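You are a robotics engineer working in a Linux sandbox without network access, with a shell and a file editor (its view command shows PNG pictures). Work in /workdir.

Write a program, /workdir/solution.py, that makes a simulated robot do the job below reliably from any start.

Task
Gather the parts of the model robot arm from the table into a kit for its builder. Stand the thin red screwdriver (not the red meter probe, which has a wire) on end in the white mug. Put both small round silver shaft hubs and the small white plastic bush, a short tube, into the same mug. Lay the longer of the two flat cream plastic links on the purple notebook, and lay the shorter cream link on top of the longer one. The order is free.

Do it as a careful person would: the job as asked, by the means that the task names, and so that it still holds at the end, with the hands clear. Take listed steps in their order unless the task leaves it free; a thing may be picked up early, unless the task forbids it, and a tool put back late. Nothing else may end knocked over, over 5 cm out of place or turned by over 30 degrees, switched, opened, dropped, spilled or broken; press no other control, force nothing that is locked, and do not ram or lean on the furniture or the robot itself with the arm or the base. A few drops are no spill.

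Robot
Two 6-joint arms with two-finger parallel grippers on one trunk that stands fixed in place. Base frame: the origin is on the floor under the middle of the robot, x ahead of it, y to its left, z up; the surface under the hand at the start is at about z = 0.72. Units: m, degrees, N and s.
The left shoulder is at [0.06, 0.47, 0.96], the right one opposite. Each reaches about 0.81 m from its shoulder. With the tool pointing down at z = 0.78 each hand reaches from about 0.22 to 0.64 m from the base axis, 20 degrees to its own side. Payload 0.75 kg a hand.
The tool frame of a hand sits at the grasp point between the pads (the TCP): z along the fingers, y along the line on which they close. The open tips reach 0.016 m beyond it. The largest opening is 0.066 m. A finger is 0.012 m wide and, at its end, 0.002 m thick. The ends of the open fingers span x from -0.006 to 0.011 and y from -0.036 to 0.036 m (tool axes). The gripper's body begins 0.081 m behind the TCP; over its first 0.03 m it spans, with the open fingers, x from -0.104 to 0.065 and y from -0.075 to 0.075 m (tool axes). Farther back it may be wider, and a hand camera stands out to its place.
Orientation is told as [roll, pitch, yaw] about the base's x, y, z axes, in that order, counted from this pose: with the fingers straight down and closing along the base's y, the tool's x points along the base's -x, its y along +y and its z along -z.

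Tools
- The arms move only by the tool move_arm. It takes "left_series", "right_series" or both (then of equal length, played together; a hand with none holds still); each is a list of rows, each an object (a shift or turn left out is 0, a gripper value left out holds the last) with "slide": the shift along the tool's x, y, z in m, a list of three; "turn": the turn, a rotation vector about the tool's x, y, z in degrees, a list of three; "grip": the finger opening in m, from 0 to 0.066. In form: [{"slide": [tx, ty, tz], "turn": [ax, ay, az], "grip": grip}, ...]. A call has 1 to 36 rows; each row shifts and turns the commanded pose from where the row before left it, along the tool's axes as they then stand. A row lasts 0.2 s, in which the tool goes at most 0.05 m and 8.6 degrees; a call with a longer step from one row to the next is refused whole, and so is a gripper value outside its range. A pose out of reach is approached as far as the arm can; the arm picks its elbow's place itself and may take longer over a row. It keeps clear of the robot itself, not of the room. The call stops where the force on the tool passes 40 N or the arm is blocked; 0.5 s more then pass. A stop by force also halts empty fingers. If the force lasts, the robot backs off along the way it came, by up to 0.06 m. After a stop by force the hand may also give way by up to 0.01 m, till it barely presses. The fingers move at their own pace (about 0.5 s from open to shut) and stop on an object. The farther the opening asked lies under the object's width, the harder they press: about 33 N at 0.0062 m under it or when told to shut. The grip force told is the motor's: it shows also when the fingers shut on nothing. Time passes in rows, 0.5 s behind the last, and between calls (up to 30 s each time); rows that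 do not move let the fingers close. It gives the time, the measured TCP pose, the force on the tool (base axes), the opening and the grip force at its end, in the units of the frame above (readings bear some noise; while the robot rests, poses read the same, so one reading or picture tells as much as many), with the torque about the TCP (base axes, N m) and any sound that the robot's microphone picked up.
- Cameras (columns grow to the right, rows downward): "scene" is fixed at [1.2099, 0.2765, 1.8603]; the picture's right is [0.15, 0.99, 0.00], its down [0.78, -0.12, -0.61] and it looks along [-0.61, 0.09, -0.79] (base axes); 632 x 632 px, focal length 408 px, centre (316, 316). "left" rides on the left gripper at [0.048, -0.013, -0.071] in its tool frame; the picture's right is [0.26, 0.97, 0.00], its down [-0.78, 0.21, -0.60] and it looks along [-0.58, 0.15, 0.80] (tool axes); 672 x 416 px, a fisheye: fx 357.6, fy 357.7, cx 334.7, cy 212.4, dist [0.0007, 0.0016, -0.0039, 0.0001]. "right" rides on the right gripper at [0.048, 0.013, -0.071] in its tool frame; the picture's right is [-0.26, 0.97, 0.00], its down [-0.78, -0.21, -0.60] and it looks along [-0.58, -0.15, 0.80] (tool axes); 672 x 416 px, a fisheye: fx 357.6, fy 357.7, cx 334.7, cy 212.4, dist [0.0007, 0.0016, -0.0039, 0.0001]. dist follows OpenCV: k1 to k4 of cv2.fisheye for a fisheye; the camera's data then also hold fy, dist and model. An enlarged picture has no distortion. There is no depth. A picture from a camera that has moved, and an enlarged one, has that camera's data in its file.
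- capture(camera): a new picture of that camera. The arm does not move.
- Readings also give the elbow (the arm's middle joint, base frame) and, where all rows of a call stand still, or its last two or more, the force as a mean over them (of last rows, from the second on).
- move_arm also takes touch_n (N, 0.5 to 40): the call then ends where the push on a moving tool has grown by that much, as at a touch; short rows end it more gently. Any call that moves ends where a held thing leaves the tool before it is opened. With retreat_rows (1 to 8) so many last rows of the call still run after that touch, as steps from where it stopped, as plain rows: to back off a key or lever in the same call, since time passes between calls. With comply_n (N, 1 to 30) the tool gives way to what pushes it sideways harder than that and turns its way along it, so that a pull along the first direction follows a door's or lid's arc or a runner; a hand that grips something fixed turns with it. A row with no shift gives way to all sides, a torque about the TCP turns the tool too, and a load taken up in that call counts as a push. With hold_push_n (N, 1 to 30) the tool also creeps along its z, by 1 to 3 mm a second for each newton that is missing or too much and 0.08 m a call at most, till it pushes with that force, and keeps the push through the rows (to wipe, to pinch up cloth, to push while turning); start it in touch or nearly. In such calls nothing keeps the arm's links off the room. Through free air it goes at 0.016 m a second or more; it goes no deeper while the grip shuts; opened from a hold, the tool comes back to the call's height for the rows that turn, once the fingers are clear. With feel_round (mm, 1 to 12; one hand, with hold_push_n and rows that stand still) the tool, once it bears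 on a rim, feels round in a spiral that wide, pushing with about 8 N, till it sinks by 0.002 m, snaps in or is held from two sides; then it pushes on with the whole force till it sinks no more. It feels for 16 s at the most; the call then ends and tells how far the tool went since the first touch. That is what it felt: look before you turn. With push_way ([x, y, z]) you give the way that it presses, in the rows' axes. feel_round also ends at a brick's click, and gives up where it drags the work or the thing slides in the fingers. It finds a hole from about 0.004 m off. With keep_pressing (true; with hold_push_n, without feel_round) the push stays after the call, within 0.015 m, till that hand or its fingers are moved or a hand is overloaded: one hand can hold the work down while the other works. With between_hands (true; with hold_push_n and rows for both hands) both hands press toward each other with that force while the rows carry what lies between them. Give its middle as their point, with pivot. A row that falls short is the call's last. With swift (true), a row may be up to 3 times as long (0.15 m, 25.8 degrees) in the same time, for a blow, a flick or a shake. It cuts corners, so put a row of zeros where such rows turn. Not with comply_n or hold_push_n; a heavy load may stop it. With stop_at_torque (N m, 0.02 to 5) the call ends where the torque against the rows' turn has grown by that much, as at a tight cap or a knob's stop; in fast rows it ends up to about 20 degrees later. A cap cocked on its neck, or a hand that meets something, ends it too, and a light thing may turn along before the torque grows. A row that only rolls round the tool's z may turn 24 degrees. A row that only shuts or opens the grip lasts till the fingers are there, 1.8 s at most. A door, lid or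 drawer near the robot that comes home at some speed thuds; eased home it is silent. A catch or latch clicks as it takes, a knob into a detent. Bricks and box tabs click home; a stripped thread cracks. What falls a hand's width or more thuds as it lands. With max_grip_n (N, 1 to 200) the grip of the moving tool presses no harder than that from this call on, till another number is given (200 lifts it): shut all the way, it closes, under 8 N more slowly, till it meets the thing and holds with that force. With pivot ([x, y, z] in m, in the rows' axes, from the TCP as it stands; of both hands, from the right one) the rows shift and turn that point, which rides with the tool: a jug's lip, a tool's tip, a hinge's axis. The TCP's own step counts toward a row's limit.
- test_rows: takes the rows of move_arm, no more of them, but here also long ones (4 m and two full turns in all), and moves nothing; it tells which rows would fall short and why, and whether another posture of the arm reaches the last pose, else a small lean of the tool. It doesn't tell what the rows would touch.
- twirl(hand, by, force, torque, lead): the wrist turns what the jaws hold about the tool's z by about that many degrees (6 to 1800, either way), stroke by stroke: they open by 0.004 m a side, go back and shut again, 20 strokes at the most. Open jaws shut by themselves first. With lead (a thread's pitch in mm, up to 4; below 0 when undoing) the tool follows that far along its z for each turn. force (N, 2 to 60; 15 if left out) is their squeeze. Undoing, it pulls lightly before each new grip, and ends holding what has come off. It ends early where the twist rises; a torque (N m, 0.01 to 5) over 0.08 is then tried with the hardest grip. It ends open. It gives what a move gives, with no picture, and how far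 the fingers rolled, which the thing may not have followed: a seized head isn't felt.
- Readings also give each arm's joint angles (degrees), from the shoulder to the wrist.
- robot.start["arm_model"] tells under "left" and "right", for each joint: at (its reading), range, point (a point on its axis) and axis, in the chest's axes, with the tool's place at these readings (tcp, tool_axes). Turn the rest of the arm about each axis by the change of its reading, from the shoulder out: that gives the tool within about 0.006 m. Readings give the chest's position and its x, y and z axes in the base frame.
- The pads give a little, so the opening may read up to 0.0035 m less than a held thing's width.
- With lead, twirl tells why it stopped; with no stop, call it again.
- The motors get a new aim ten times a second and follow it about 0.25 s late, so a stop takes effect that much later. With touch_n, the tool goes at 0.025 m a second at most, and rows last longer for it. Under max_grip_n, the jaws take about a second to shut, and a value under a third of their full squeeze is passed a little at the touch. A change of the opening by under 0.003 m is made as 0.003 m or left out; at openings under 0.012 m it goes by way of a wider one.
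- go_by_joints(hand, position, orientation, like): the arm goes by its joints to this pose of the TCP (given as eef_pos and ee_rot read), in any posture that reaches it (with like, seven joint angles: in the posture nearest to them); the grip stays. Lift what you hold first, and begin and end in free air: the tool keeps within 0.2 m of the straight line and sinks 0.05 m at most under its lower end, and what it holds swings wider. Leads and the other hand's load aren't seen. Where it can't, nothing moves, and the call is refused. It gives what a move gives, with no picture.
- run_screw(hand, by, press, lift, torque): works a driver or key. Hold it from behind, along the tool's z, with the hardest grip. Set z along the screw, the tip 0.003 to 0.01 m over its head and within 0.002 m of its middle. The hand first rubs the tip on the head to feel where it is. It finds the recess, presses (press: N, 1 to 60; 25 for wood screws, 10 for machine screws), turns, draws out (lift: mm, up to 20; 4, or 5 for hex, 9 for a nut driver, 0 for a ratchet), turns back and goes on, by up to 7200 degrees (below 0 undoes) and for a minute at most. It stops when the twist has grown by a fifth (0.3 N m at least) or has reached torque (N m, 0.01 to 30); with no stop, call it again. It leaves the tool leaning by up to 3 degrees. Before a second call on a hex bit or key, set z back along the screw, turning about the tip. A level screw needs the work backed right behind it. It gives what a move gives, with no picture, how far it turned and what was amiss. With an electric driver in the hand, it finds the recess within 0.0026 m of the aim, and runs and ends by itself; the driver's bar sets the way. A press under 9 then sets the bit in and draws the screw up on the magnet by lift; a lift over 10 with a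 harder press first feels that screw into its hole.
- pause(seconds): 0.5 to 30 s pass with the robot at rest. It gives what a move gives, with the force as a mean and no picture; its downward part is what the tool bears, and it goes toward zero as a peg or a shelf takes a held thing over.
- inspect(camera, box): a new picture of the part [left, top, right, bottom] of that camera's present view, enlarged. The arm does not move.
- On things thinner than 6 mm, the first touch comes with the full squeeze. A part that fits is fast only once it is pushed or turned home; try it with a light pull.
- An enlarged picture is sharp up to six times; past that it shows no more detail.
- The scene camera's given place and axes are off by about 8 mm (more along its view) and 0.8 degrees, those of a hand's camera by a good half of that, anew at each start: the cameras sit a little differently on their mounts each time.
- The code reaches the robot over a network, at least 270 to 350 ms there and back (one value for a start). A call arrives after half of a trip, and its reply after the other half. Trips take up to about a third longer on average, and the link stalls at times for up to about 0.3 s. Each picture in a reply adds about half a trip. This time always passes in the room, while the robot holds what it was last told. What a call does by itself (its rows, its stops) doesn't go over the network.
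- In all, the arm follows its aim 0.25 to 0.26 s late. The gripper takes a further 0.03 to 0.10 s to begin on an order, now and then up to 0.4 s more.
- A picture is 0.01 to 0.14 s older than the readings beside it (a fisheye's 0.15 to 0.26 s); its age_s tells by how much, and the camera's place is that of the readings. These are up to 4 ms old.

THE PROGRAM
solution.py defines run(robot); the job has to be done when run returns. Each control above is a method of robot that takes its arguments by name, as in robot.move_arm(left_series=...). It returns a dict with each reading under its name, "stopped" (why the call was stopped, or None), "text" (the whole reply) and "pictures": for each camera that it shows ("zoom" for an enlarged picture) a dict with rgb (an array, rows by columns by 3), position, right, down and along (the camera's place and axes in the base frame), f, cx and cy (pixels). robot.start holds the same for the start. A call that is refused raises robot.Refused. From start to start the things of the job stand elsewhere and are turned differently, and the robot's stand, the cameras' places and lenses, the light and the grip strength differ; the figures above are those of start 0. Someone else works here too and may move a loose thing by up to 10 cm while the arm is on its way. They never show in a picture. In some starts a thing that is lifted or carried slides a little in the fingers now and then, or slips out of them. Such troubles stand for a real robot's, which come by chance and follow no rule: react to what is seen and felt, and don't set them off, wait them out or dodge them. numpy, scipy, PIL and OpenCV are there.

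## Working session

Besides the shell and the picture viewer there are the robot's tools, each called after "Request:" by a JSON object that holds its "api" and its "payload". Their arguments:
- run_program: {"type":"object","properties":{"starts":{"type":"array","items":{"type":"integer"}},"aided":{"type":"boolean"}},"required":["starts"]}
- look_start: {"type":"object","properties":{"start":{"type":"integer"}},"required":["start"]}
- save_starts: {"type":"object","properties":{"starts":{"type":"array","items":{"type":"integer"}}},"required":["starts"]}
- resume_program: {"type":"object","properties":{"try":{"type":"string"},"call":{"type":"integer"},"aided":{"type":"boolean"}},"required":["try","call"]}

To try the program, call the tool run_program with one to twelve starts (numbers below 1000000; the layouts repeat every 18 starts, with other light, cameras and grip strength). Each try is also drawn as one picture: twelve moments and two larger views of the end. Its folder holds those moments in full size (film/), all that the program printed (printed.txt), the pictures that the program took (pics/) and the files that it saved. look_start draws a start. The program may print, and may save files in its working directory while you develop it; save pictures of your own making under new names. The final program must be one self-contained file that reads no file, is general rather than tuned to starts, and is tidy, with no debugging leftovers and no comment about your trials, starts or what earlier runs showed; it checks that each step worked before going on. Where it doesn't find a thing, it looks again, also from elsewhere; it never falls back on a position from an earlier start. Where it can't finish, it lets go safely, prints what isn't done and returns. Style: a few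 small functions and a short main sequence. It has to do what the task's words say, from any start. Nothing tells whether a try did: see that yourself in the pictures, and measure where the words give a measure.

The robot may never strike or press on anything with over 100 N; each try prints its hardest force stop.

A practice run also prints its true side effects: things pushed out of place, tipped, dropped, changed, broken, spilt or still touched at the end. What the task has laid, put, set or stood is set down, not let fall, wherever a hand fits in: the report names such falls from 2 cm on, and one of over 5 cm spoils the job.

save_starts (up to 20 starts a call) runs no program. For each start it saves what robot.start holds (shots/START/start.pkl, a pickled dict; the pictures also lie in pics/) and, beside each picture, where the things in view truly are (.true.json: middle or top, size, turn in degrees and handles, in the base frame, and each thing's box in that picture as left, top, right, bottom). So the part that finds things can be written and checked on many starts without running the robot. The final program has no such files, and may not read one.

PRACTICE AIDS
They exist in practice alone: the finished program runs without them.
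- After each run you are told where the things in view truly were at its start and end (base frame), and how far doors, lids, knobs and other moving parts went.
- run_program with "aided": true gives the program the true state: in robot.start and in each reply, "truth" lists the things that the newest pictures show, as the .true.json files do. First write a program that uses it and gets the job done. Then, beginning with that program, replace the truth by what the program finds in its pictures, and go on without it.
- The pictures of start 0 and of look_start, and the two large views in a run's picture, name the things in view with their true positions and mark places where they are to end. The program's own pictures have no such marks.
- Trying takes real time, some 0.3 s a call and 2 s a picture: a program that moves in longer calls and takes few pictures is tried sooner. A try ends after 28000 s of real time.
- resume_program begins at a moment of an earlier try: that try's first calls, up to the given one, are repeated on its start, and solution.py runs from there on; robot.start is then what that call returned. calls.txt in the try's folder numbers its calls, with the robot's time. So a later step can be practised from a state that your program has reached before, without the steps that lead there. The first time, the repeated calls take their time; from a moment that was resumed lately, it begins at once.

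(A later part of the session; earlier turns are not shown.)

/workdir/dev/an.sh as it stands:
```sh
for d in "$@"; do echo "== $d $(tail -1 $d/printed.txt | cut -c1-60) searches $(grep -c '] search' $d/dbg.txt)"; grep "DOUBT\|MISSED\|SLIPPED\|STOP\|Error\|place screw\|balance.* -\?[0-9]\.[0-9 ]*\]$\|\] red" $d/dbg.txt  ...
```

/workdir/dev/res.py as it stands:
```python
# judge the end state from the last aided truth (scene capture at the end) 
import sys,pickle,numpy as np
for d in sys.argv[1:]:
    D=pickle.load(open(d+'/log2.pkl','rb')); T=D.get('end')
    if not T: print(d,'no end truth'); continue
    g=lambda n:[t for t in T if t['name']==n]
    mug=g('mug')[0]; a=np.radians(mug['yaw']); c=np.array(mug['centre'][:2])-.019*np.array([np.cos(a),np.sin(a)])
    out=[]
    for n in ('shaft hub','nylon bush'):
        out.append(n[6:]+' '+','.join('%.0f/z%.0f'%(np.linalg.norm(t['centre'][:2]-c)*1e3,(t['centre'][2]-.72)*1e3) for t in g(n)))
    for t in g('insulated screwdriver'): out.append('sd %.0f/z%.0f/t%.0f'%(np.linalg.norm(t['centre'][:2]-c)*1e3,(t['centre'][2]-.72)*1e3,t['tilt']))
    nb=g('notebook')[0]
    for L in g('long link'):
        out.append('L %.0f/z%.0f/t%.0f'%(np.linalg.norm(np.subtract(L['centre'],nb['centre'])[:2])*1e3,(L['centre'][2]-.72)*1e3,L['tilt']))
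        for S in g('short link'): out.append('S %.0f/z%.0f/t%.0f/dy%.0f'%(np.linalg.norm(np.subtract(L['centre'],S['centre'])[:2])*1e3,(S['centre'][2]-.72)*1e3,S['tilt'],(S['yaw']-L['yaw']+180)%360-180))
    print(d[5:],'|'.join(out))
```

Request:
{"api": "run_program", "payload": {"starts": [50,53,55,56,58,61,63,65], "aided": true}}

```text
start 50: the program ran to its end; ended at 1009 s after 487 calls; force stops 0; side effects: trim driver on the floor; link long was dropped, not set down; trim driver was dropped, not set down; picture: runs/014_start50/film.png
truly, at the start (base frame, m): insulated screwdriver middle [0.483, 0.428, 0.726], turned -40.0 degrees; mug middle [0.381, -0.209, 0.767], turned -82.0 degrees; motor stand middle [0.847, 0.954, 0.799], turned -98.0 degrees; shaft hub middle [0.415, 0.031, 0.726], turned -83.0 degrees; shaft hub middle [0.382, -0.089, 0.726], turned -24.0 degrees; nylon bush middle [0.4, -0.02, 0.73], turned 139.0 degrees; long link middle [0.412, 0.242, 0.728], turned 72.0 degrees; notebook middle [0.553, -0.051, 0.729], turned 173.0 degrees; short link middle [0.481, 0.111, 0.728], turned 7.0 degrees
truly, at the end (base frame, m): insulated screwdriver middle [0.306, -0.363, 0.006], turned -40.0 degrees; mug middle [0.381, -0.208, 0.767], turned -80.0 degrees; motor stand middle [0.847, 0.954, 0.799], turned -98.0 degrees; shaft hub middle [0.364, -0.212, 0.735], turned -12.0 degrees; shaft hub middle [0.379, -0.187, 0.733], turned -19.0 degrees; nylon bush middle [0.391, -0.207, 0.74], turned -69.0 degrees; long link middle [0.559, -0.048, 0.743], turned 68.0 degrees; notebook middle [0.56, -0.049, 0.728], turned 173.0 degrees; short link middle [0.547, -0.083, 0.76], turned 68.0 degrees
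truly, parts that move: spray button slides from 0 (shut) to 6 (open) mm: -0 at the start, -0 to -0 on the way, -0 at the end; enter key slides from 0 (shut) to 2 (open) mm: -0 at the start, -0 to -0 on the way, -0 at the end; space bar slides from 0 (shut) to 2 (open) mm: -0 at the start, -0 to -0 on the way, -0 at the end; printed wheel turns from 0 (shut) to 360 (open) degrees: 0 at the start, 0 to 0 on the way, 0 at the end; heat dial turns from 0 (shut) to 270 (open) degrees: 0 at the start, 0 to 0 on the way, 0 at the end; solder wire slides from 0 (shut) to 45 (open) mm: 0 at the start, 0 to 0 on the way, 0 at the end; meter dial turns from 0 (shut) to 270 (open) degrees: 0 at the start, 0 to 0 on the way, 0 at the end
Not done: screwdriver (no screwdriver seen)

start 53: the program ran to its end; ended at 523 s after 231 calls; force stops 0; side effects: none; picture: runs/014_start53/film.png
truly, at the start (base frame, m): insulated screwdriver middle [0.343, 0.307, 0.726], turned -96.0 degrees; mug middle [0.455, -0.288, 0.767], turned 60.0 degrees; motor stand middle [0.797, 0.904, 0.799], turned -98.0 degrees; shaft hub middle [0.417, 0.075, 0.726], turned -84.0 degrees; shaft hub middle [0.391, -0.166, 0.726], turned -93.0 degrees; nylon bush middle [0.293, -0.208, 0.73], turned 60.0 degrees; long link middle [0.336, 0.128, 0.728], turned 74.0 degrees; notebook middle [0.494, -0.091, 0.729], turned 3.0 degrees; short link middle [0.463, 0.222, 0.728], turned 85.0 degrees; circuit board middle [0.57, 0.16, 0.726], turned -85.0 degrees; wiring sheet middle [0.6, -0.33, 0.72], its own corners [[0.533, -0.22, 0.72], [0.519, -0.43, 0.721], [0.666, -0.44, 0.721], [0.681, -0.231, 0.72]], 100% lying open; spray button middle [0.74, -0.18, 0.844], slid to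 -0.0 (shut 0.0, open 0.006); cross screwdriver middle [0.68, 0.12, 0.735], turned -86.0 degrees
truly, at the end (base frame, m): insulated screwdriver middle [0.441, -0.314, 0.787], turned -170.0 degrees; mug middle [0.451, -0.29, 0.767], turned 55.0 degrees; motor stand middle [0.797, 0.904, 0.799], turned -98.0 degrees; shaft hub middle [0.417, -0.31, 0.735], turned -71.0 degrees; shaft hub middle [0.438, -0.3, 0.733], turned -93.0 degrees; nylon bush middle [0.462, -0.305, 0.737], turned 92.0 degrees; long link middle [0.495, -0.093, 0.743], turned 18.0 degrees; notebook middle [0.494, -0.091, 0.728], turned 3.0 degrees; short link middle [0.455, -0.106, 0.759], turned -1.0 degrees; wiring sheet middle [0.6, -0.33, 0.72], its own corners [[0.533, -0.22, 0.72], [0.519, -0.43, 0.721], [0.666, -0.44, 0.721], [0.681, -0.231, 0.72]], 100% lying open
truly, parts that move: spray button slides from 0 (shut) to 6 (open) mm: -0 at the start, -0 to -0 on the way, -0 at the end; space bar slides from 0 (shut) to 2 (open) mm: -0 at the start, -0 to -0 on the way, -0 at the end; enter key slides from 0 (shut) to 2 (open) mm: -0 at the start, -0 to -0 on the way, -0 at the end; sprung minus contact slides from 0 (shut) to 4 (open) mm: -0 at the start, -0 to -0 on the way, -0 at the end
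The kit is complete.

start 55: the program ran to its end; ended at 1078 s after 443 calls; force stops 0; side effects: link long was dropped, not set down; long link was let fall 68 cm into its place; picture: runs/014_start55/film.png
truly, at the start (base frame, m): insulated screwdriver middle [0.384, 0.364, 0.726], turned 43.0 degrees; mug middle [0.43, -0.388, 0.767], turned 175.0 degrees; motor stand middle [0.797, 0.854, 0.799], turned -98.0 degrees; shaft hub middle [0.311, -0.153, 0.726], turned -138.0 degrees; shaft hub middle [0.404, -0.24, 0.726], turned -127.0 degrees; nylon bush middle [0.32, -0.308, 0.73], turned -130.0 degrees; long link middle [0.328, 0.056, 0.728], turned -53.0 degrees; notebook middle [0.516, -0.077, 0.729], turned 89.0 degrees; short link middle [0.497, 0.22, 0.728], turned -145.0 degrees; circuit board middle [0.57, 0.11, 0.726], turned -85.0 degrees; spray button middle [0.74, -0.23, 0.844], slid to -0.0 (shut 0.0, open 0.006); wiring sheet middle [0.6, -0.38, 0.72], its own corners [[0.534, -0.27, 0.72], [0.519, -0.48, 0.721], [0.666, -0.49, 0.721], [0.681, -0.28, 0.72]], 100% lying open; cross screwdriver middle [0.68, 0.07, 0.735], turned -86.0 degrees; iron cord middle [0.681, -0.109, 0.726]; alcohol sprayer middle [0.74, -0.23, 0.776], turned -90.0 degrees
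truly, at the end (base frame, m): insulated screwdriver middle [0.38, 0.361, 0.726], turned 41.0 degrees; mug middle [0.431, -0.389, 0.767], turned 176.0 degrees; motor stand middle [0.797, 0.854, 0.799], turned -98.0 degrees; shaft hub middle [0.449, -0.39, 0.733], turned -135.0 degrees; shaft hub middle [0.437, -0.33, 0.726], turned -149.0 degrees; nylon bush middle [0.461, -0.371, 0.74], turned -171.0 degrees; long link middle [0.099, 0.142, 0.064], turned 134.0 degrees; notebook middle [0.516, -0.077, 0.729], turned 89.0 degrees; short link middle [0.497, 0.22, 0.728], turned -145.0 degrees; wiring sheet middle [0.6, -0.38, 0.72], its own corners [[0.534, -0.27, 0.72], [0.519, -0.48, 0.721], [0.666, -0.49, 0.721], [0.681, -0.28, 0.72]], 100% lying open
truly, parts that move: spray button slides from 0 (shut) to 6 (open) mm: -0 at the start, -0 to -0 on the way, -0 at the end; space bar slides from 0 (shut) to 2 (open) mm: -0 at the start, -0 to -0 on the way, -0 at the end; enter key slides from 0 (shut) to 2 (open) mm: -0 at the start, -0 to -0 on the way, -0 at the end; kitchen scale tare button slides from 0 (shut) to 2 (open) mm: -0 at the start, -0 to -0 on the way, -0 at the end; sprung minus contact slides from 0 (shut) to 4 (open) mm: -0 at the start, -0 to -0 on the way, -0 at the end; printed wheel turns from 0 (shut) to 360 (open) degrees: 0 at the start, 0 to 0 on the way, 0 at the end; meter dial turns from 0 (shut) to 270 (open) degrees: 0 at the start, 0 to 0 on the way, 0 at the end; speed knob turns from 0 (shut) to 270 (open) degrees: 0 at the start, 0 to 0 on the way, 0 at the end
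Not done: links (no long link seen), screwdriver

start 56: the program ran to its end; ended at 1382 s after 580 calls; force stops 0; side effects: none; picture: runs/014_start56/film.png
truly, at the start (base frame, m): insulated screwdriver middle [0.398, 0.385, 0.726], turned 162.0 degrees; mug middle [0.357, -0.332, 0.767], turned -100.0 degrees; motor stand middle [0.847, 0.854, 0.799], turned -98.0 degrees; shaft hub middle [0.355, -0.188, 0.726], turned 162.0 degrees; shaft hub middle [0.356, -0.034, 0.726], turned 33.0 degrees; nylon bush middle [0.448, -0.12, 0.73], turned 60.0 degrees; long link middle [0.375, 0.163, 0.728], turned 40.0 degrees; notebook middle [0.561, -0.104, 0.729], turned 5.0 degrees; short link middle [0.508, 0.135, 0.728], turned -62.0 degrees; circuit board middle [0.62, 0.11, 0.726], turned -85.0 degrees
truly, at the end (base frame, m): insulated screwdriver middle [0.359, -0.336, 0.798], turned 38.0 degrees; mug middle [0.357, -0.328, 0.767], turned -93.0 degrees; motor stand middle [0.847, 0.854, 0.799], turned -98.0 degrees; shaft hub middle [0.357, -0.309, 0.733], turned 167.0 degrees; shaft hub middle [0.372, -0.329, 0.735], turned 49.0 degrees; nylon bush middle [0.367, -0.289, 0.74], turned 106.0 degrees; long link middle [0.514, -0.134, 0.743], turned 56.0 degrees; notebook middle [0.554, -0.103, 0.729], turned 3.0 degrees; short link middle [0.494, -0.164, 0.759], turned 56.0 degrees
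truly, parts that move: spray button slides from 0 (shut) to 6 (open) mm: -0 at the start, -0 to -0 on the way, -0 at the end; top pedestal drawer slides from 0 (shut) to 455 (open) mm: 0 at the start, 0 to 0 on the way, 0 at the end; kitchen scale tare button slides from 0 (shut) to 2 (open) mm: -0 at the start, -0 to -0 on the way, -0 at the end; enter key slides from 0 (shut) to 2 (open) mm: -0 at the start, -0 to -0 on the way, -0 at the end; printed wheel turns from 0 (shut) to 360 (open) degrees: 0 at the start, 0 to 0 on the way, 0 at the end; space bar slides from 0 (shut) to 2 (open) mm: -0 at the start, -0 to -0 on the way, -0 at the end
The kit is complete.

start 58: the program ran to its end; ended at 431 s after 205 calls; force stops 0; side effects: none; picture: runs/014_start58/film.png
truly, at the start (base frame, m): insulated screwdriver middle [0.435, 0.435, 0.726], turned 164.0 degrees; mug middle [0.384, -0.301, 0.767], turned -60.0 degrees; motor stand middle [0.797, 0.904, 0.799], turned -98.0 degrees; shaft hub middle [0.295, -0.139, 0.726], turned -36.0 degrees; shaft hub middle [0.365, -0.007, 0.726], turned -113.0 degrees; nylon bush middle [0.289, -0.046, 0.73], turned 22.0 degrees; long link middle [0.398, 0.162, 0.728], turned -86.0 degrees; notebook middle [0.493, -0.097, 0.729], turned -171.0 degrees; short link middle [0.488, 0.175, 0.728], turned -114.0 degrees; circuit board middle [0.57, 0.16, 0.726], turned -85.0 degrees
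truly, at the end (base frame, m): insulated screwdriver middle [0.372, -0.268, 0.79], turned 172.0 degrees; mug middle [0.384, -0.301, 0.767], turned -60.0 degrees; motor stand middle [0.797, 0.904, 0.799], turned -98.0 degrees; shaft hub middle [0.398, -0.275, 0.735], turned -91.0 degrees; shaft hub middle [0.375, -0.286, 0.733], turned -112.0 degrees; nylon bush middle [0.37, -0.266, 0.737], turned 13.0 degrees; long link middle [0.492, -0.097, 0.743], turned -67.0 degrees; notebook middle [0.493, -0.097, 0.728], turned -171.0 degrees; short link middle [0.477, -0.064, 0.76], turned -67.0 degrees; wiring sheet middle [0.6, -0.33, 0.72], its own corners [[0.533, -0.22, 0.72], [0.519, -0.43, 0.721], [0.666, -0.44, 0.721], [0.681, -0.231, 0.72]], 100% lying open
truly, parts that move: spray button slides from 0 (shut) to 6 (open) mm: -0 at the start, -0 to -0 on the way, -0 at the end; space bar slides from 0 (shut) to 2 (open) mm: -0 at the start, -0 to -0 on the way, -0 at the end; enter key slides from 0 (shut) to 2 (open) mm: -0 at the start, -0 to -0 on the way, -0 at the end; heat dial turns from 0 (shut) to 270 (open) degrees: 0 at the start, 0 to 0 on the way, 0 at the end; printed wheel turns from 0 (shut) to 360 (open) degrees: 0 at the start, 0 to 0 on the way, 0 at the end
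The kit is complete.

start 61: the program ran to its end; ended at 2651 s after 1207 calls; force stops 0; side effects: mug tipped; mug was pushed out of place; picture: runs/014_start61/film.png
truly, at the start (base frame, m): insulated screwdriver middle [0.375, 0.438, 0.726], turned -6.0 degrees; mug middle [0.399, -0.211, 0.767], turned -177.0 degrees; motor stand middle [0.847, 0.954, 0.799], turned -98.0 degrees; shaft hub middle [0.399, 0.038, 0.726], turned -134.0 degrees; shaft hub middle [0.413, -0.055, 0.726], turned 177.0 degrees; nylon bush middle [0.406, -0.103, 0.73], turned 81.0 degrees; long link middle [0.399, 0.254, 0.728], turned 124.0 degrees; notebook middle [0.557, -0.035, 0.729], turned 108.0 degrees; short link middle [0.508, 0.112, 0.728], turned 4.0 degrees; circuit board middle [0.62, 0.21, 0.726], turned -85.0 degrees; cross screwdriver middle [0.73, 0.17, 0.735], turned -86.0 degrees
truly, at the end (base frame, m): insulated screwdriver middle [0.375, 0.438, 0.726], turned -6.0 degrees; mug middle [0.434, -0.132, 0.756], turned 131.0 degrees; motor stand middle [0.847, 0.954, 0.799], turned -98.0 degrees; shaft hub middle [-0.094, -0.148, 0.056], turned 131.0 degrees; shaft hub middle [0.413, -0.055, 0.726], turned 177.0 degrees; nylon bush middle [0.136, -0.171, 0.056], turned 94.0 degrees; long link middle [0.586, -0.016, 0.745], turned 107.0 degrees; notebook middle [0.556, -0.034, 0.729], turned 109.0 degrees; short link middle [0.362, 0.029, 0.728], turned -88.0 degrees
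truly, parts that move: spray button slides from 0 (shut) to 6 (open) mm: -0 at the start, -0 to -0 on the way, -0 at the end; sprung minus contact slides from 0 (shut) to 4 (open) mm: -0 at the start, -0 to -0 on the way, -0 at the end; enter key slides from 0 (shut) to 2 (open) mm: -0 at the start, -0 to -0 on the way, -0 at the end; space bar slides from 0 (shut) to 2 (open) mm: -0 at the start, -0 to -0 on the way, -0 at the end; printed wheel turns from 0 (shut) to 360 (open) degrees: 0 at the start, 0 to 0 on the way, 0 at the end; heat dial turns from 0 (shut) to 270 (open) degrees: 0 at the start, 0 to 0 on the way, 0 at the end; meter dial turns from 0 (shut) to 270 (open) degrees: 0 at the start, 0 to 0 on the way, 0 at the end
Not done: hub (no mug seen), bush (no mug seen), links (no long link seen), screwdriver (no mug seen)

start 63: the program ran to its end; ended at 591 s after 269 calls; force stops 0; side effects: long link was let fall 2 cm into its place; picture: runs/014_start63/film.png
truly, at the start (base frame, m): insulated screwdriver middle [0.319, 0.355, 0.726], turned 110.0 degrees; mug middle [0.348, -0.382, 0.767], turned 46.0 degrees; motor stand middle [0.797, 0.904, 0.799], turned -98.0 degrees; shaft hub middle [0.302, -0.03, 0.726], turned -120.0 degrees; shaft hub middle [0.356, -0.016, 0.726], turned -75.0 degrees; nylon bush middle [0.472, -0.173, 0.73], turned -154.0 degrees; long link middle [0.34, 0.205, 0.728], turned -167.0 degrees; notebook middle [0.495, -0.062, 0.729], turned 87.0 degrees; short link middle [0.358, 0.091, 0.728], turned 153.0 degrees; wiring sheet middle [0.6, -0.33, 0.72], its own corners [[0.533, -0.22, 0.72], [0.519, -0.43, 0.721], [0.666, -0.44, 0.721], [0.681, -0.231, 0.72]], 100% lying open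; circuit board middle [0.57, 0.16, 0.726], turned -85.0 degrees; spray button middle [0.74, -0.18, 0.844], slid to -0.0 (shut 0.0, open 0.006); iron cord middle [0.681, -0.059, 0.726]; alcohol sprayer middle [0.74, -0.18, 0.776], turned -90.0 degrees; rechargeable cell middle [0.72, -0.227, 0.727], turned -82.0 degrees
truly, at the end (base frame, m): insulated screwdriver middle [0.325, -0.419, 0.798], turned -2.0 degrees; mug middle [0.348, -0.382, 0.767], turned 45.0 degrees; motor stand middle [0.797, 0.904, 0.799], turned -98.0 degrees; shaft hub middle [0.337, -0.39, 0.733], turned -129.0 degrees; shaft hub middle [0.321, -0.373, 0.736], turned 155.0 degrees; nylon bush middle [0.337, -0.393, 0.749], turned -167.0 degrees; long link middle [0.492, -0.056, 0.744], turned -62.0 degrees; notebook middle [0.495, -0.062, 0.729], turned 87.0 degrees; short link middle [0.478, -0.022, 0.76], turned -47.0 degrees; wiring sheet middle [0.6, -0.33, 0.72], its own corners [[0.533, -0.22, 0.72], [0.519, -0.43, 0.721], [0.666, -0.44, 0.721], [0.681, -0.231, 0.72]], 100% lying open
truly, parts that move: spray button slides from 0 (shut) to 6 (open) mm: -0 at the start, -0 to -0 on the way, -0 at the end; space bar slides from 0 (shut) to 2 (open) mm: -0 at the start, -0 to -0 on the way, -0 at the end; enter key slides from 0 (shut) to 2 (open) mm: -0 at the start, -0 to -0 on the way, -0 at the end; solder wire slides from 0 (shut) to 45 (open) mm: 0 at the start, 0 to 0 on the way, 0 at the end
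The kit is complete.

start 65: the program ran to its end; ended at 1202 s after 628 calls; force stops 0; side effects: mug tipped; mug was pushed out of place; cell was pushed out of place; mug was dropped, not set down; picture: runs/014_start65/film.png
truly, at the start (base frame, m): insulated screwdriver middle [0.461, 0.295, 0.726], turned -29.0 degrees; mug middle [0.341, -0.405, 0.767], turned 142.0 degrees; motor stand middle [0.797, 0.854, 0.799], turned -98.0 degrees; shaft hub middle [0.327, -0.105, 0.726], turned 5.0 degrees; shaft hub middle [0.332, -0.215, 0.726], turned -140.0 degrees; nylon bush middle [0.438, -0.233, 0.73], turned 24.0 degrees; long link middle [0.335, 0.081, 0.728], turned 9.0 degrees; notebook middle [0.499, -0.11, 0.729], turned -90.0 degrees; short link middle [0.375, 0.169, 0.728], turned 158.0 degrees; circuit board middle [0.57, 0.11, 0.726], turned -85.0 degrees; cross screwdriver middle [0.68, 0.07, 0.735], turned -86.0 degrees; spray button middle [0.74, -0.23, 0.844], slid to -0.0 (shut 0.0, open 0.006); wiring sheet middle [0.6, -0.38, 0.72], its own corners [[0.533, -0.27, 0.72], [0.519, -0.48, 0.721], [0.666, -0.49, 0.721], [0.681, -0.281, 0.72]], 100% lying open
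truly, at the end (base frame, m): insulated screwdriver middle [0.461, 0.295, 0.726], turned -29.0 degrees; mug middle [0.606, -0.272, 0.751], turned -95.0 degrees; motor stand middle [0.797, 0.854, 0.799], turned -98.0 degrees; shaft hub middle [0.73, -0.304, 0.728], turned -63.0 degrees; shaft hub middle [0.616, -0.26, 0.734], turned -91.0 degrees; nylon bush middle [0.438, -0.233, 0.73], turned 24.0 degrees; long link middle [0.496, -0.113, 0.744], turned 0.0 degrees; notebook middle [0.498, -0.108, 0.729], turned -90.0 degrees; short link middle [0.459, -0.117, 0.76], turned -28.0 degrees; wiring sheet middle [0.6, -0.381, 0.72], its own corners [[0.535, -0.271, 0.72], [0.519, -0.48, 0.721], [0.666, -0.492, 0.721], [0.682, -0.282, 0.72]], 100% lying open; test probe middle [0.554, 0.64, 0.726], turned -90.0 degrees
truly, parts that move: spray button slides from 0 (shut) to 6 (open) mm: -0 at the start, -0 to -0 on the way, -0 at the end; space bar slides from 0 (shut) to 2 (open) mm: -0 at the start, -0 to -0 on the way, -0 at the end; enter key slides from 0 (shut) to 2 (open) mm: -0 at the start, -0 to -0 on the way, -0 at the end; sprung minus contact slides from 0 (shut) to 4 (open) mm: -0 at the start, -0 to -0 on the way, -0 at the end; printed wheel turns from 0 (shut) to 360 (open) degrees: 0 at the start, 0 to 0 on the way, 0 at the end; meter dial turns from 0 (shut) to 270 (open) degrees: 0 at the start, 0 to 0 on the way, 0 at the end; kitchen scale tare button slides from 0 (shut) to 2 (open) mm: -0 at the start, -0 to -0 on the way, -0 at the end; speed knob turns from 0 (shut) to 270 (open) degrees: 0 at the start, 0 to 0 on the way, 0 at the end
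Not done: bush (no mug seen), screwdriver (no mug seen)
```

```bash
cd /workdir && ls runs | tail -20 && python dev/res.py runs/014* ; sh dev/an.sh runs/014* | head -100
```

```text
012_start23
012_start27
013_start36
013_start37
013_start39
013_start42
013_start48
013_start49
013_start50
013_start51
013_start52
013_start53
014_start50
014_start53
014_start55
014_start56
014_start58
014_start61
014_start63
014_start65
014_start50 hub 27/z15,3/z13|bush 22/z20|sd 188/z-714/t30|L 1/z23/t1|S 37/z40/t1/dy0
014_start53 hub 24/z15,6/z13|bush 22/z17|sd 8/z67/t120|L 2/z23/t1|S 42/z39/t1/dy-19
014_start55 hub 1/z13,62/z6|bush 22/z20|sd 755/z6/t30|L 471/z-656/t90|S 406/z8/t0/dy81
014_start56 hub 1/z13,24/z15|bush 22/z20|sd 27/z78/t80|L 51/z23/t2|S 36/z39/t2/dy0
014_start58 hub 25/z15,2/z13|bush 19/z17|sd 17/z70/t115|L 1/z23/t1|S 36/z40/t1/dy0
014_start61 hub 540/z-664,97/z6|bush 311/z-664|sd 589/z6/t0|L 35/z25/t1|S 228/z8/t0/dy165
014_start63 hub 6/z13,26/z16|bush 3/z29|sd 25/z78/t79|L 7/z24/t1|S 37/z40/t1/dy15
014_start65 hub 133/z8,11/z14|bush 171/z10|sd 567/z6/t0|L 5/z24/t1|S 37/z40/t1/dy-28
== runs/014_start50 Not done: screwdriver (no screwdriver seen) searches 83
[31] STOP left None [  -94.9   157.5    74.6 -1120.6   327.7  2890.3] [51.0, 35.3, 0.0, 73.1, -25.5, 77.9, 11.2]
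[31] SLIPPED long link [0.435 0.141 0.891]
[38] STOP right None [-30.8  23.7   2.7  11.2  -2.2  23.4] [35.0, 50.9, 0.0, 60.6, 29.7, 52.2, 112.3]
[38] SLIPPED long link [ 0.52  -0.056  0.82 ]
[45] MISSED 0.009256360464720892 0.0596
[48] MISSED 0.010028866004805681 0.0596
[51] MISSED 0.005533923473926672 0.0596
[54] MISSED 0.007290017753050493 0.0596
[74] STOP right None [ 3.1  1.9  7.5 13.3 -1.2 -2.8] [28.2, 35.2, 0.0, 61.9, 31.4, 114.2, -134.9]
[74] SLIPPED screwdriver [ 0.385 -0.187  0.988]
[75] red 0
== runs/014_start53 The kit is complete. searches 0
[36] STOP left None [  28.   127.6  -15.5   13.8    1.4 -154.9] [43.6, 35.7, 0.0, 95.1, 56.0, 24.7, 101.6]
[36] SLIPPED short link [0.409 0.034 0.817]
[45] STOP left None [-9.6000e+00  2.4550e+02 -6.0000e+00  4.8700e+01 -1.2000e+00 -1.2095e+03] [41.5, 21.8, 0.0, 115.6, 7.9, 45.3, 61.5]
[45] SLIPPED screwdriver [0.31  0.22  0.797]
[55] red 435
== runs/014_start55 Not done: links (no long link seen), screwdriver searches 81
[15] STOP right None [ -4.7   0.6 -15.   -4.2  31.3  -8.5] [12.2, 18.4, 0.0, 104.1, -0.7, 60.6, -15.7]
[15] SLIPPED hub [ 0.448 -0.389  0.865]
[23] STOP right None [-131.8   79.4  -60.9 -167.1  128.1 -181.4] [33.8, 16.2, 0.0, 119.9, -4.2, 56.8, -11.9]
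[23] SLIPPED bush [ 0.322 -0.308  0.821]
[35] STOP right stopped in row 5 (right hand): the held thing left the tool; the comma [-181.5  122.3   16.9  -77.7  -85.9 2141.9] [53.7, 50.4, 0.0, 5
[35] SLIPPED long link [0.332 0.048 0.835]
[120] MISSED -0.0013246717180991352 0.0
[122] DOUBT screwdriver
[124] MISSED 0.00040777283883230986 0.0
[126] MISSED -0.00026824052403107146 0.0
[128] MISSED -1.3464244935090797e-05 0.0
[130] MISSED -0.0006068984653854193 0.0
[132] MISSED -0.001333887839930048 0.0
[134] MISSED -0.0013952238816045126 0.0
[136] MISSED 0.00013685861245738007 0.0
[138] MISSED -0.00037910006895847115 0.0
[140] MISSED 0.000131402821423654 0.0
[142] MISSED -0.0009391120197990155 0.0
== runs/014_start56 The kit is complete. searches 48
[25] STOP right None [ 34.   79.4 -31.9  51.9 -22.7  -5.8] [36.9, 19.2, 0.0, 106.7, -1.4, 49.7, 158.0]
[25] SLIPPED bush [ 0.385 -0.231  0.847]
[34] STOP left None [ -22.5  100.1   -5.9    9.4    6.7 -622.2] [43.3, 35.6, 0.0, 90.4, 12.0, 54.5, 89.0]
[34] SLIPPED long link [0.377 0.123 0.796]
[37] STOP left None [  -8.7   23.5   -5.1   13.9    6.3 -108.7] [49.1, 43.6, 0.0, 74.8, 8.6, 56.5, 126.8]
[37] SLIPPED long link [0.392 0.048 0.797]
[42] STOP right None [-1.3  2.   1.5  9.1  9.1  1.6] [28.8, 50.0, 0.0, 68.0, 29.9, 46.1, 111.5]
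[42] SLIPPED long link [ 0.548 -0.123  0.795]
[45] STOP right None [-3.3 -2.7 -4.  -3.2 11.2 -1.3] [31.3, 52.8, 0.0, 60.3, 15.1, 53.9, 124.9]
[45] SLIPPED long link [ 0.546 -0.127  0.789]
[75] MISSED 0.024292442002109005 0.06
[78] MISSED -0.0001215468165783884 0.0
[86] MISSED -0.0003256642972542245 0.0
[90] DOUBT long link
[152] red 225
== runs/014_start58 The kit is complete. searches 0
[26] STOP right None [-0.3  0.3  9.  -2.4 -5.6  2.4] [29.7, 19.5, 0.0, 117.2, 2.2, 42.0, 2.8]
[26] SLIPPED bush [ 0.371 -0.286  0.802]
[39] STOP left None [   42.1   158.9    11.    118.9  -135.7 -1136.7] [45.2, 24.4, 0.0, 106.0, 5.7, 45.7, 68.0]
[39] SLIPPED screwdriver [0.342 0.164 0.814]
[42] STOP left None [ 1.5  4.   9.9 14.  -2.3  6. ] [59.3, 40.2, 0.0, 83.2, 9.6, 47.1, 145.8]
[42] SLIPPED screwdriver [0.301 0.011 0.786]
[44] STOP left None [-1.1  4.9 -2.8  1.1 -0.5  4.9] [59.3, 41.1, 0.0, 84.7, 10.5, 44.1, 144.9]
[44] SLIPPED screwdriver [0.299 0.012 0.772]
[48] STOP right None [-0.8  3.9  0.5 17.2  0.4  3.9] [45.8, 19.8, 0.0, 82.8, -26.7, 107.3, 136.8]
[48] SLIPPED screwdriver [ 0.371 -0.278  1.009]
[49] red 245
== runs/014_start61 Not done: hub (no mug seen), bush (no mug seen), links (no l searches 463
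[16] STOP right None [ 1.1  0.4  8.2  3.1 -4.3  0.1] [36.7, 31.7, 0.0, 95.3, -2.7, 54.9, -140.7]
[16] SLIPPED hub [ 0.424 -0.207  0.798]
[182] DOUBT long link
[195] STOP right None [ -3.1  -2.2 -45.5 -55.6  60.8   4.7] [48.2, 35.7, 0.0, 62.4, -19.8, 63.9, -139.6]
== runs/014_start63 The kit is complete. searches 0
[30] DOUBT long link
[35] STOP left None [ -58.1  161.4   35.2 -269.4  946.5 2933. ] [36.8, 44.3, 0.0, 65.7, 21.0, 84.0, -11.8]
[35] SLIPPED long link [0.412 0.118 0.852]
[37] STOP left None [  44.6  117.2    7.5 -304.5  666.8 2820.1] [53.3, 34.3, 0.0, 91.1, -9.9, 41.3, -41.6]
[37] SLIPPED long link [0.384 0.073 0.809]
[43] STOP left None [-2.4 -4.   1.1 -8.7 -4.6 -0.2] [47.5, 55.9, 0.0, 59.2, 14.5, 37.0, 152.2]
[43] SLIPPED long link [ 0.48  -0.029  0.782]
[48] STOP left None [  -91.5    40.4   -29.3   304.     78.8 -1662. ] [47.0, 52.1, 0.0, 56.2, 3.7, 78.1, -96.3]
[48] SLIPPED short link [0.418 0.068 0.809]
[51] STOP left None [-6.3  5.  -0.8  4.5  6.8 -5.5] [44.6, 52.4, 0.0, 57.0, 0.5, 51.8, -3.3]
[51] SLIPPED short link [0.504 0.031 0.81 ]
[65] red 221
== runs/014_start65 Not done: bush (no mug seen), screwdriver (no mug seen) searches 184
[21] STOP right None [ 0.5  0.7  0.4 -0.4 -0.5  3.7] [10.6, 10.0, 0.0, 131.2, 0.2, 37.1, 11.7]
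[21] SLIPPED hub [ 0.352 -0.415  0.81 ]
[131] STOP left None [  30.1  135.2    1.6    2.2   69.8 1551.1] [45.1, 26.2, 0.0, 105.9, -3.2, 41.0, -132.8]
[131] SLIPPED short link [0.37  0.167 0.806]
[134] STOP left None [  24.3  146.6    3.     3.8   39.8 1495.8] [45.4, 24.6, 0.0, 108.5, -5.1, 39.9, -134.4]
[134] SLIPPED short link [0.364 0.174 0.807]
[137] STOP left None [  20.5  141.4    4.9  -25.7   99.  1812.3] [46.1, 24.7, 0.0, 108.0, -4.2, 40.7, -116.0]
[137] SLIPPED short link [0.36  0.168 0.809]
[139] STOP left None [   12.3   102.1    11.7   166.5  -415.6 -3064. ] [49.1, 26.8, 0.0, 102.4, 0.3, 43.0, -37.4]
[139] SLIPPED short link [0.352 0.13  0.815]
[141] DOUBT short link
```

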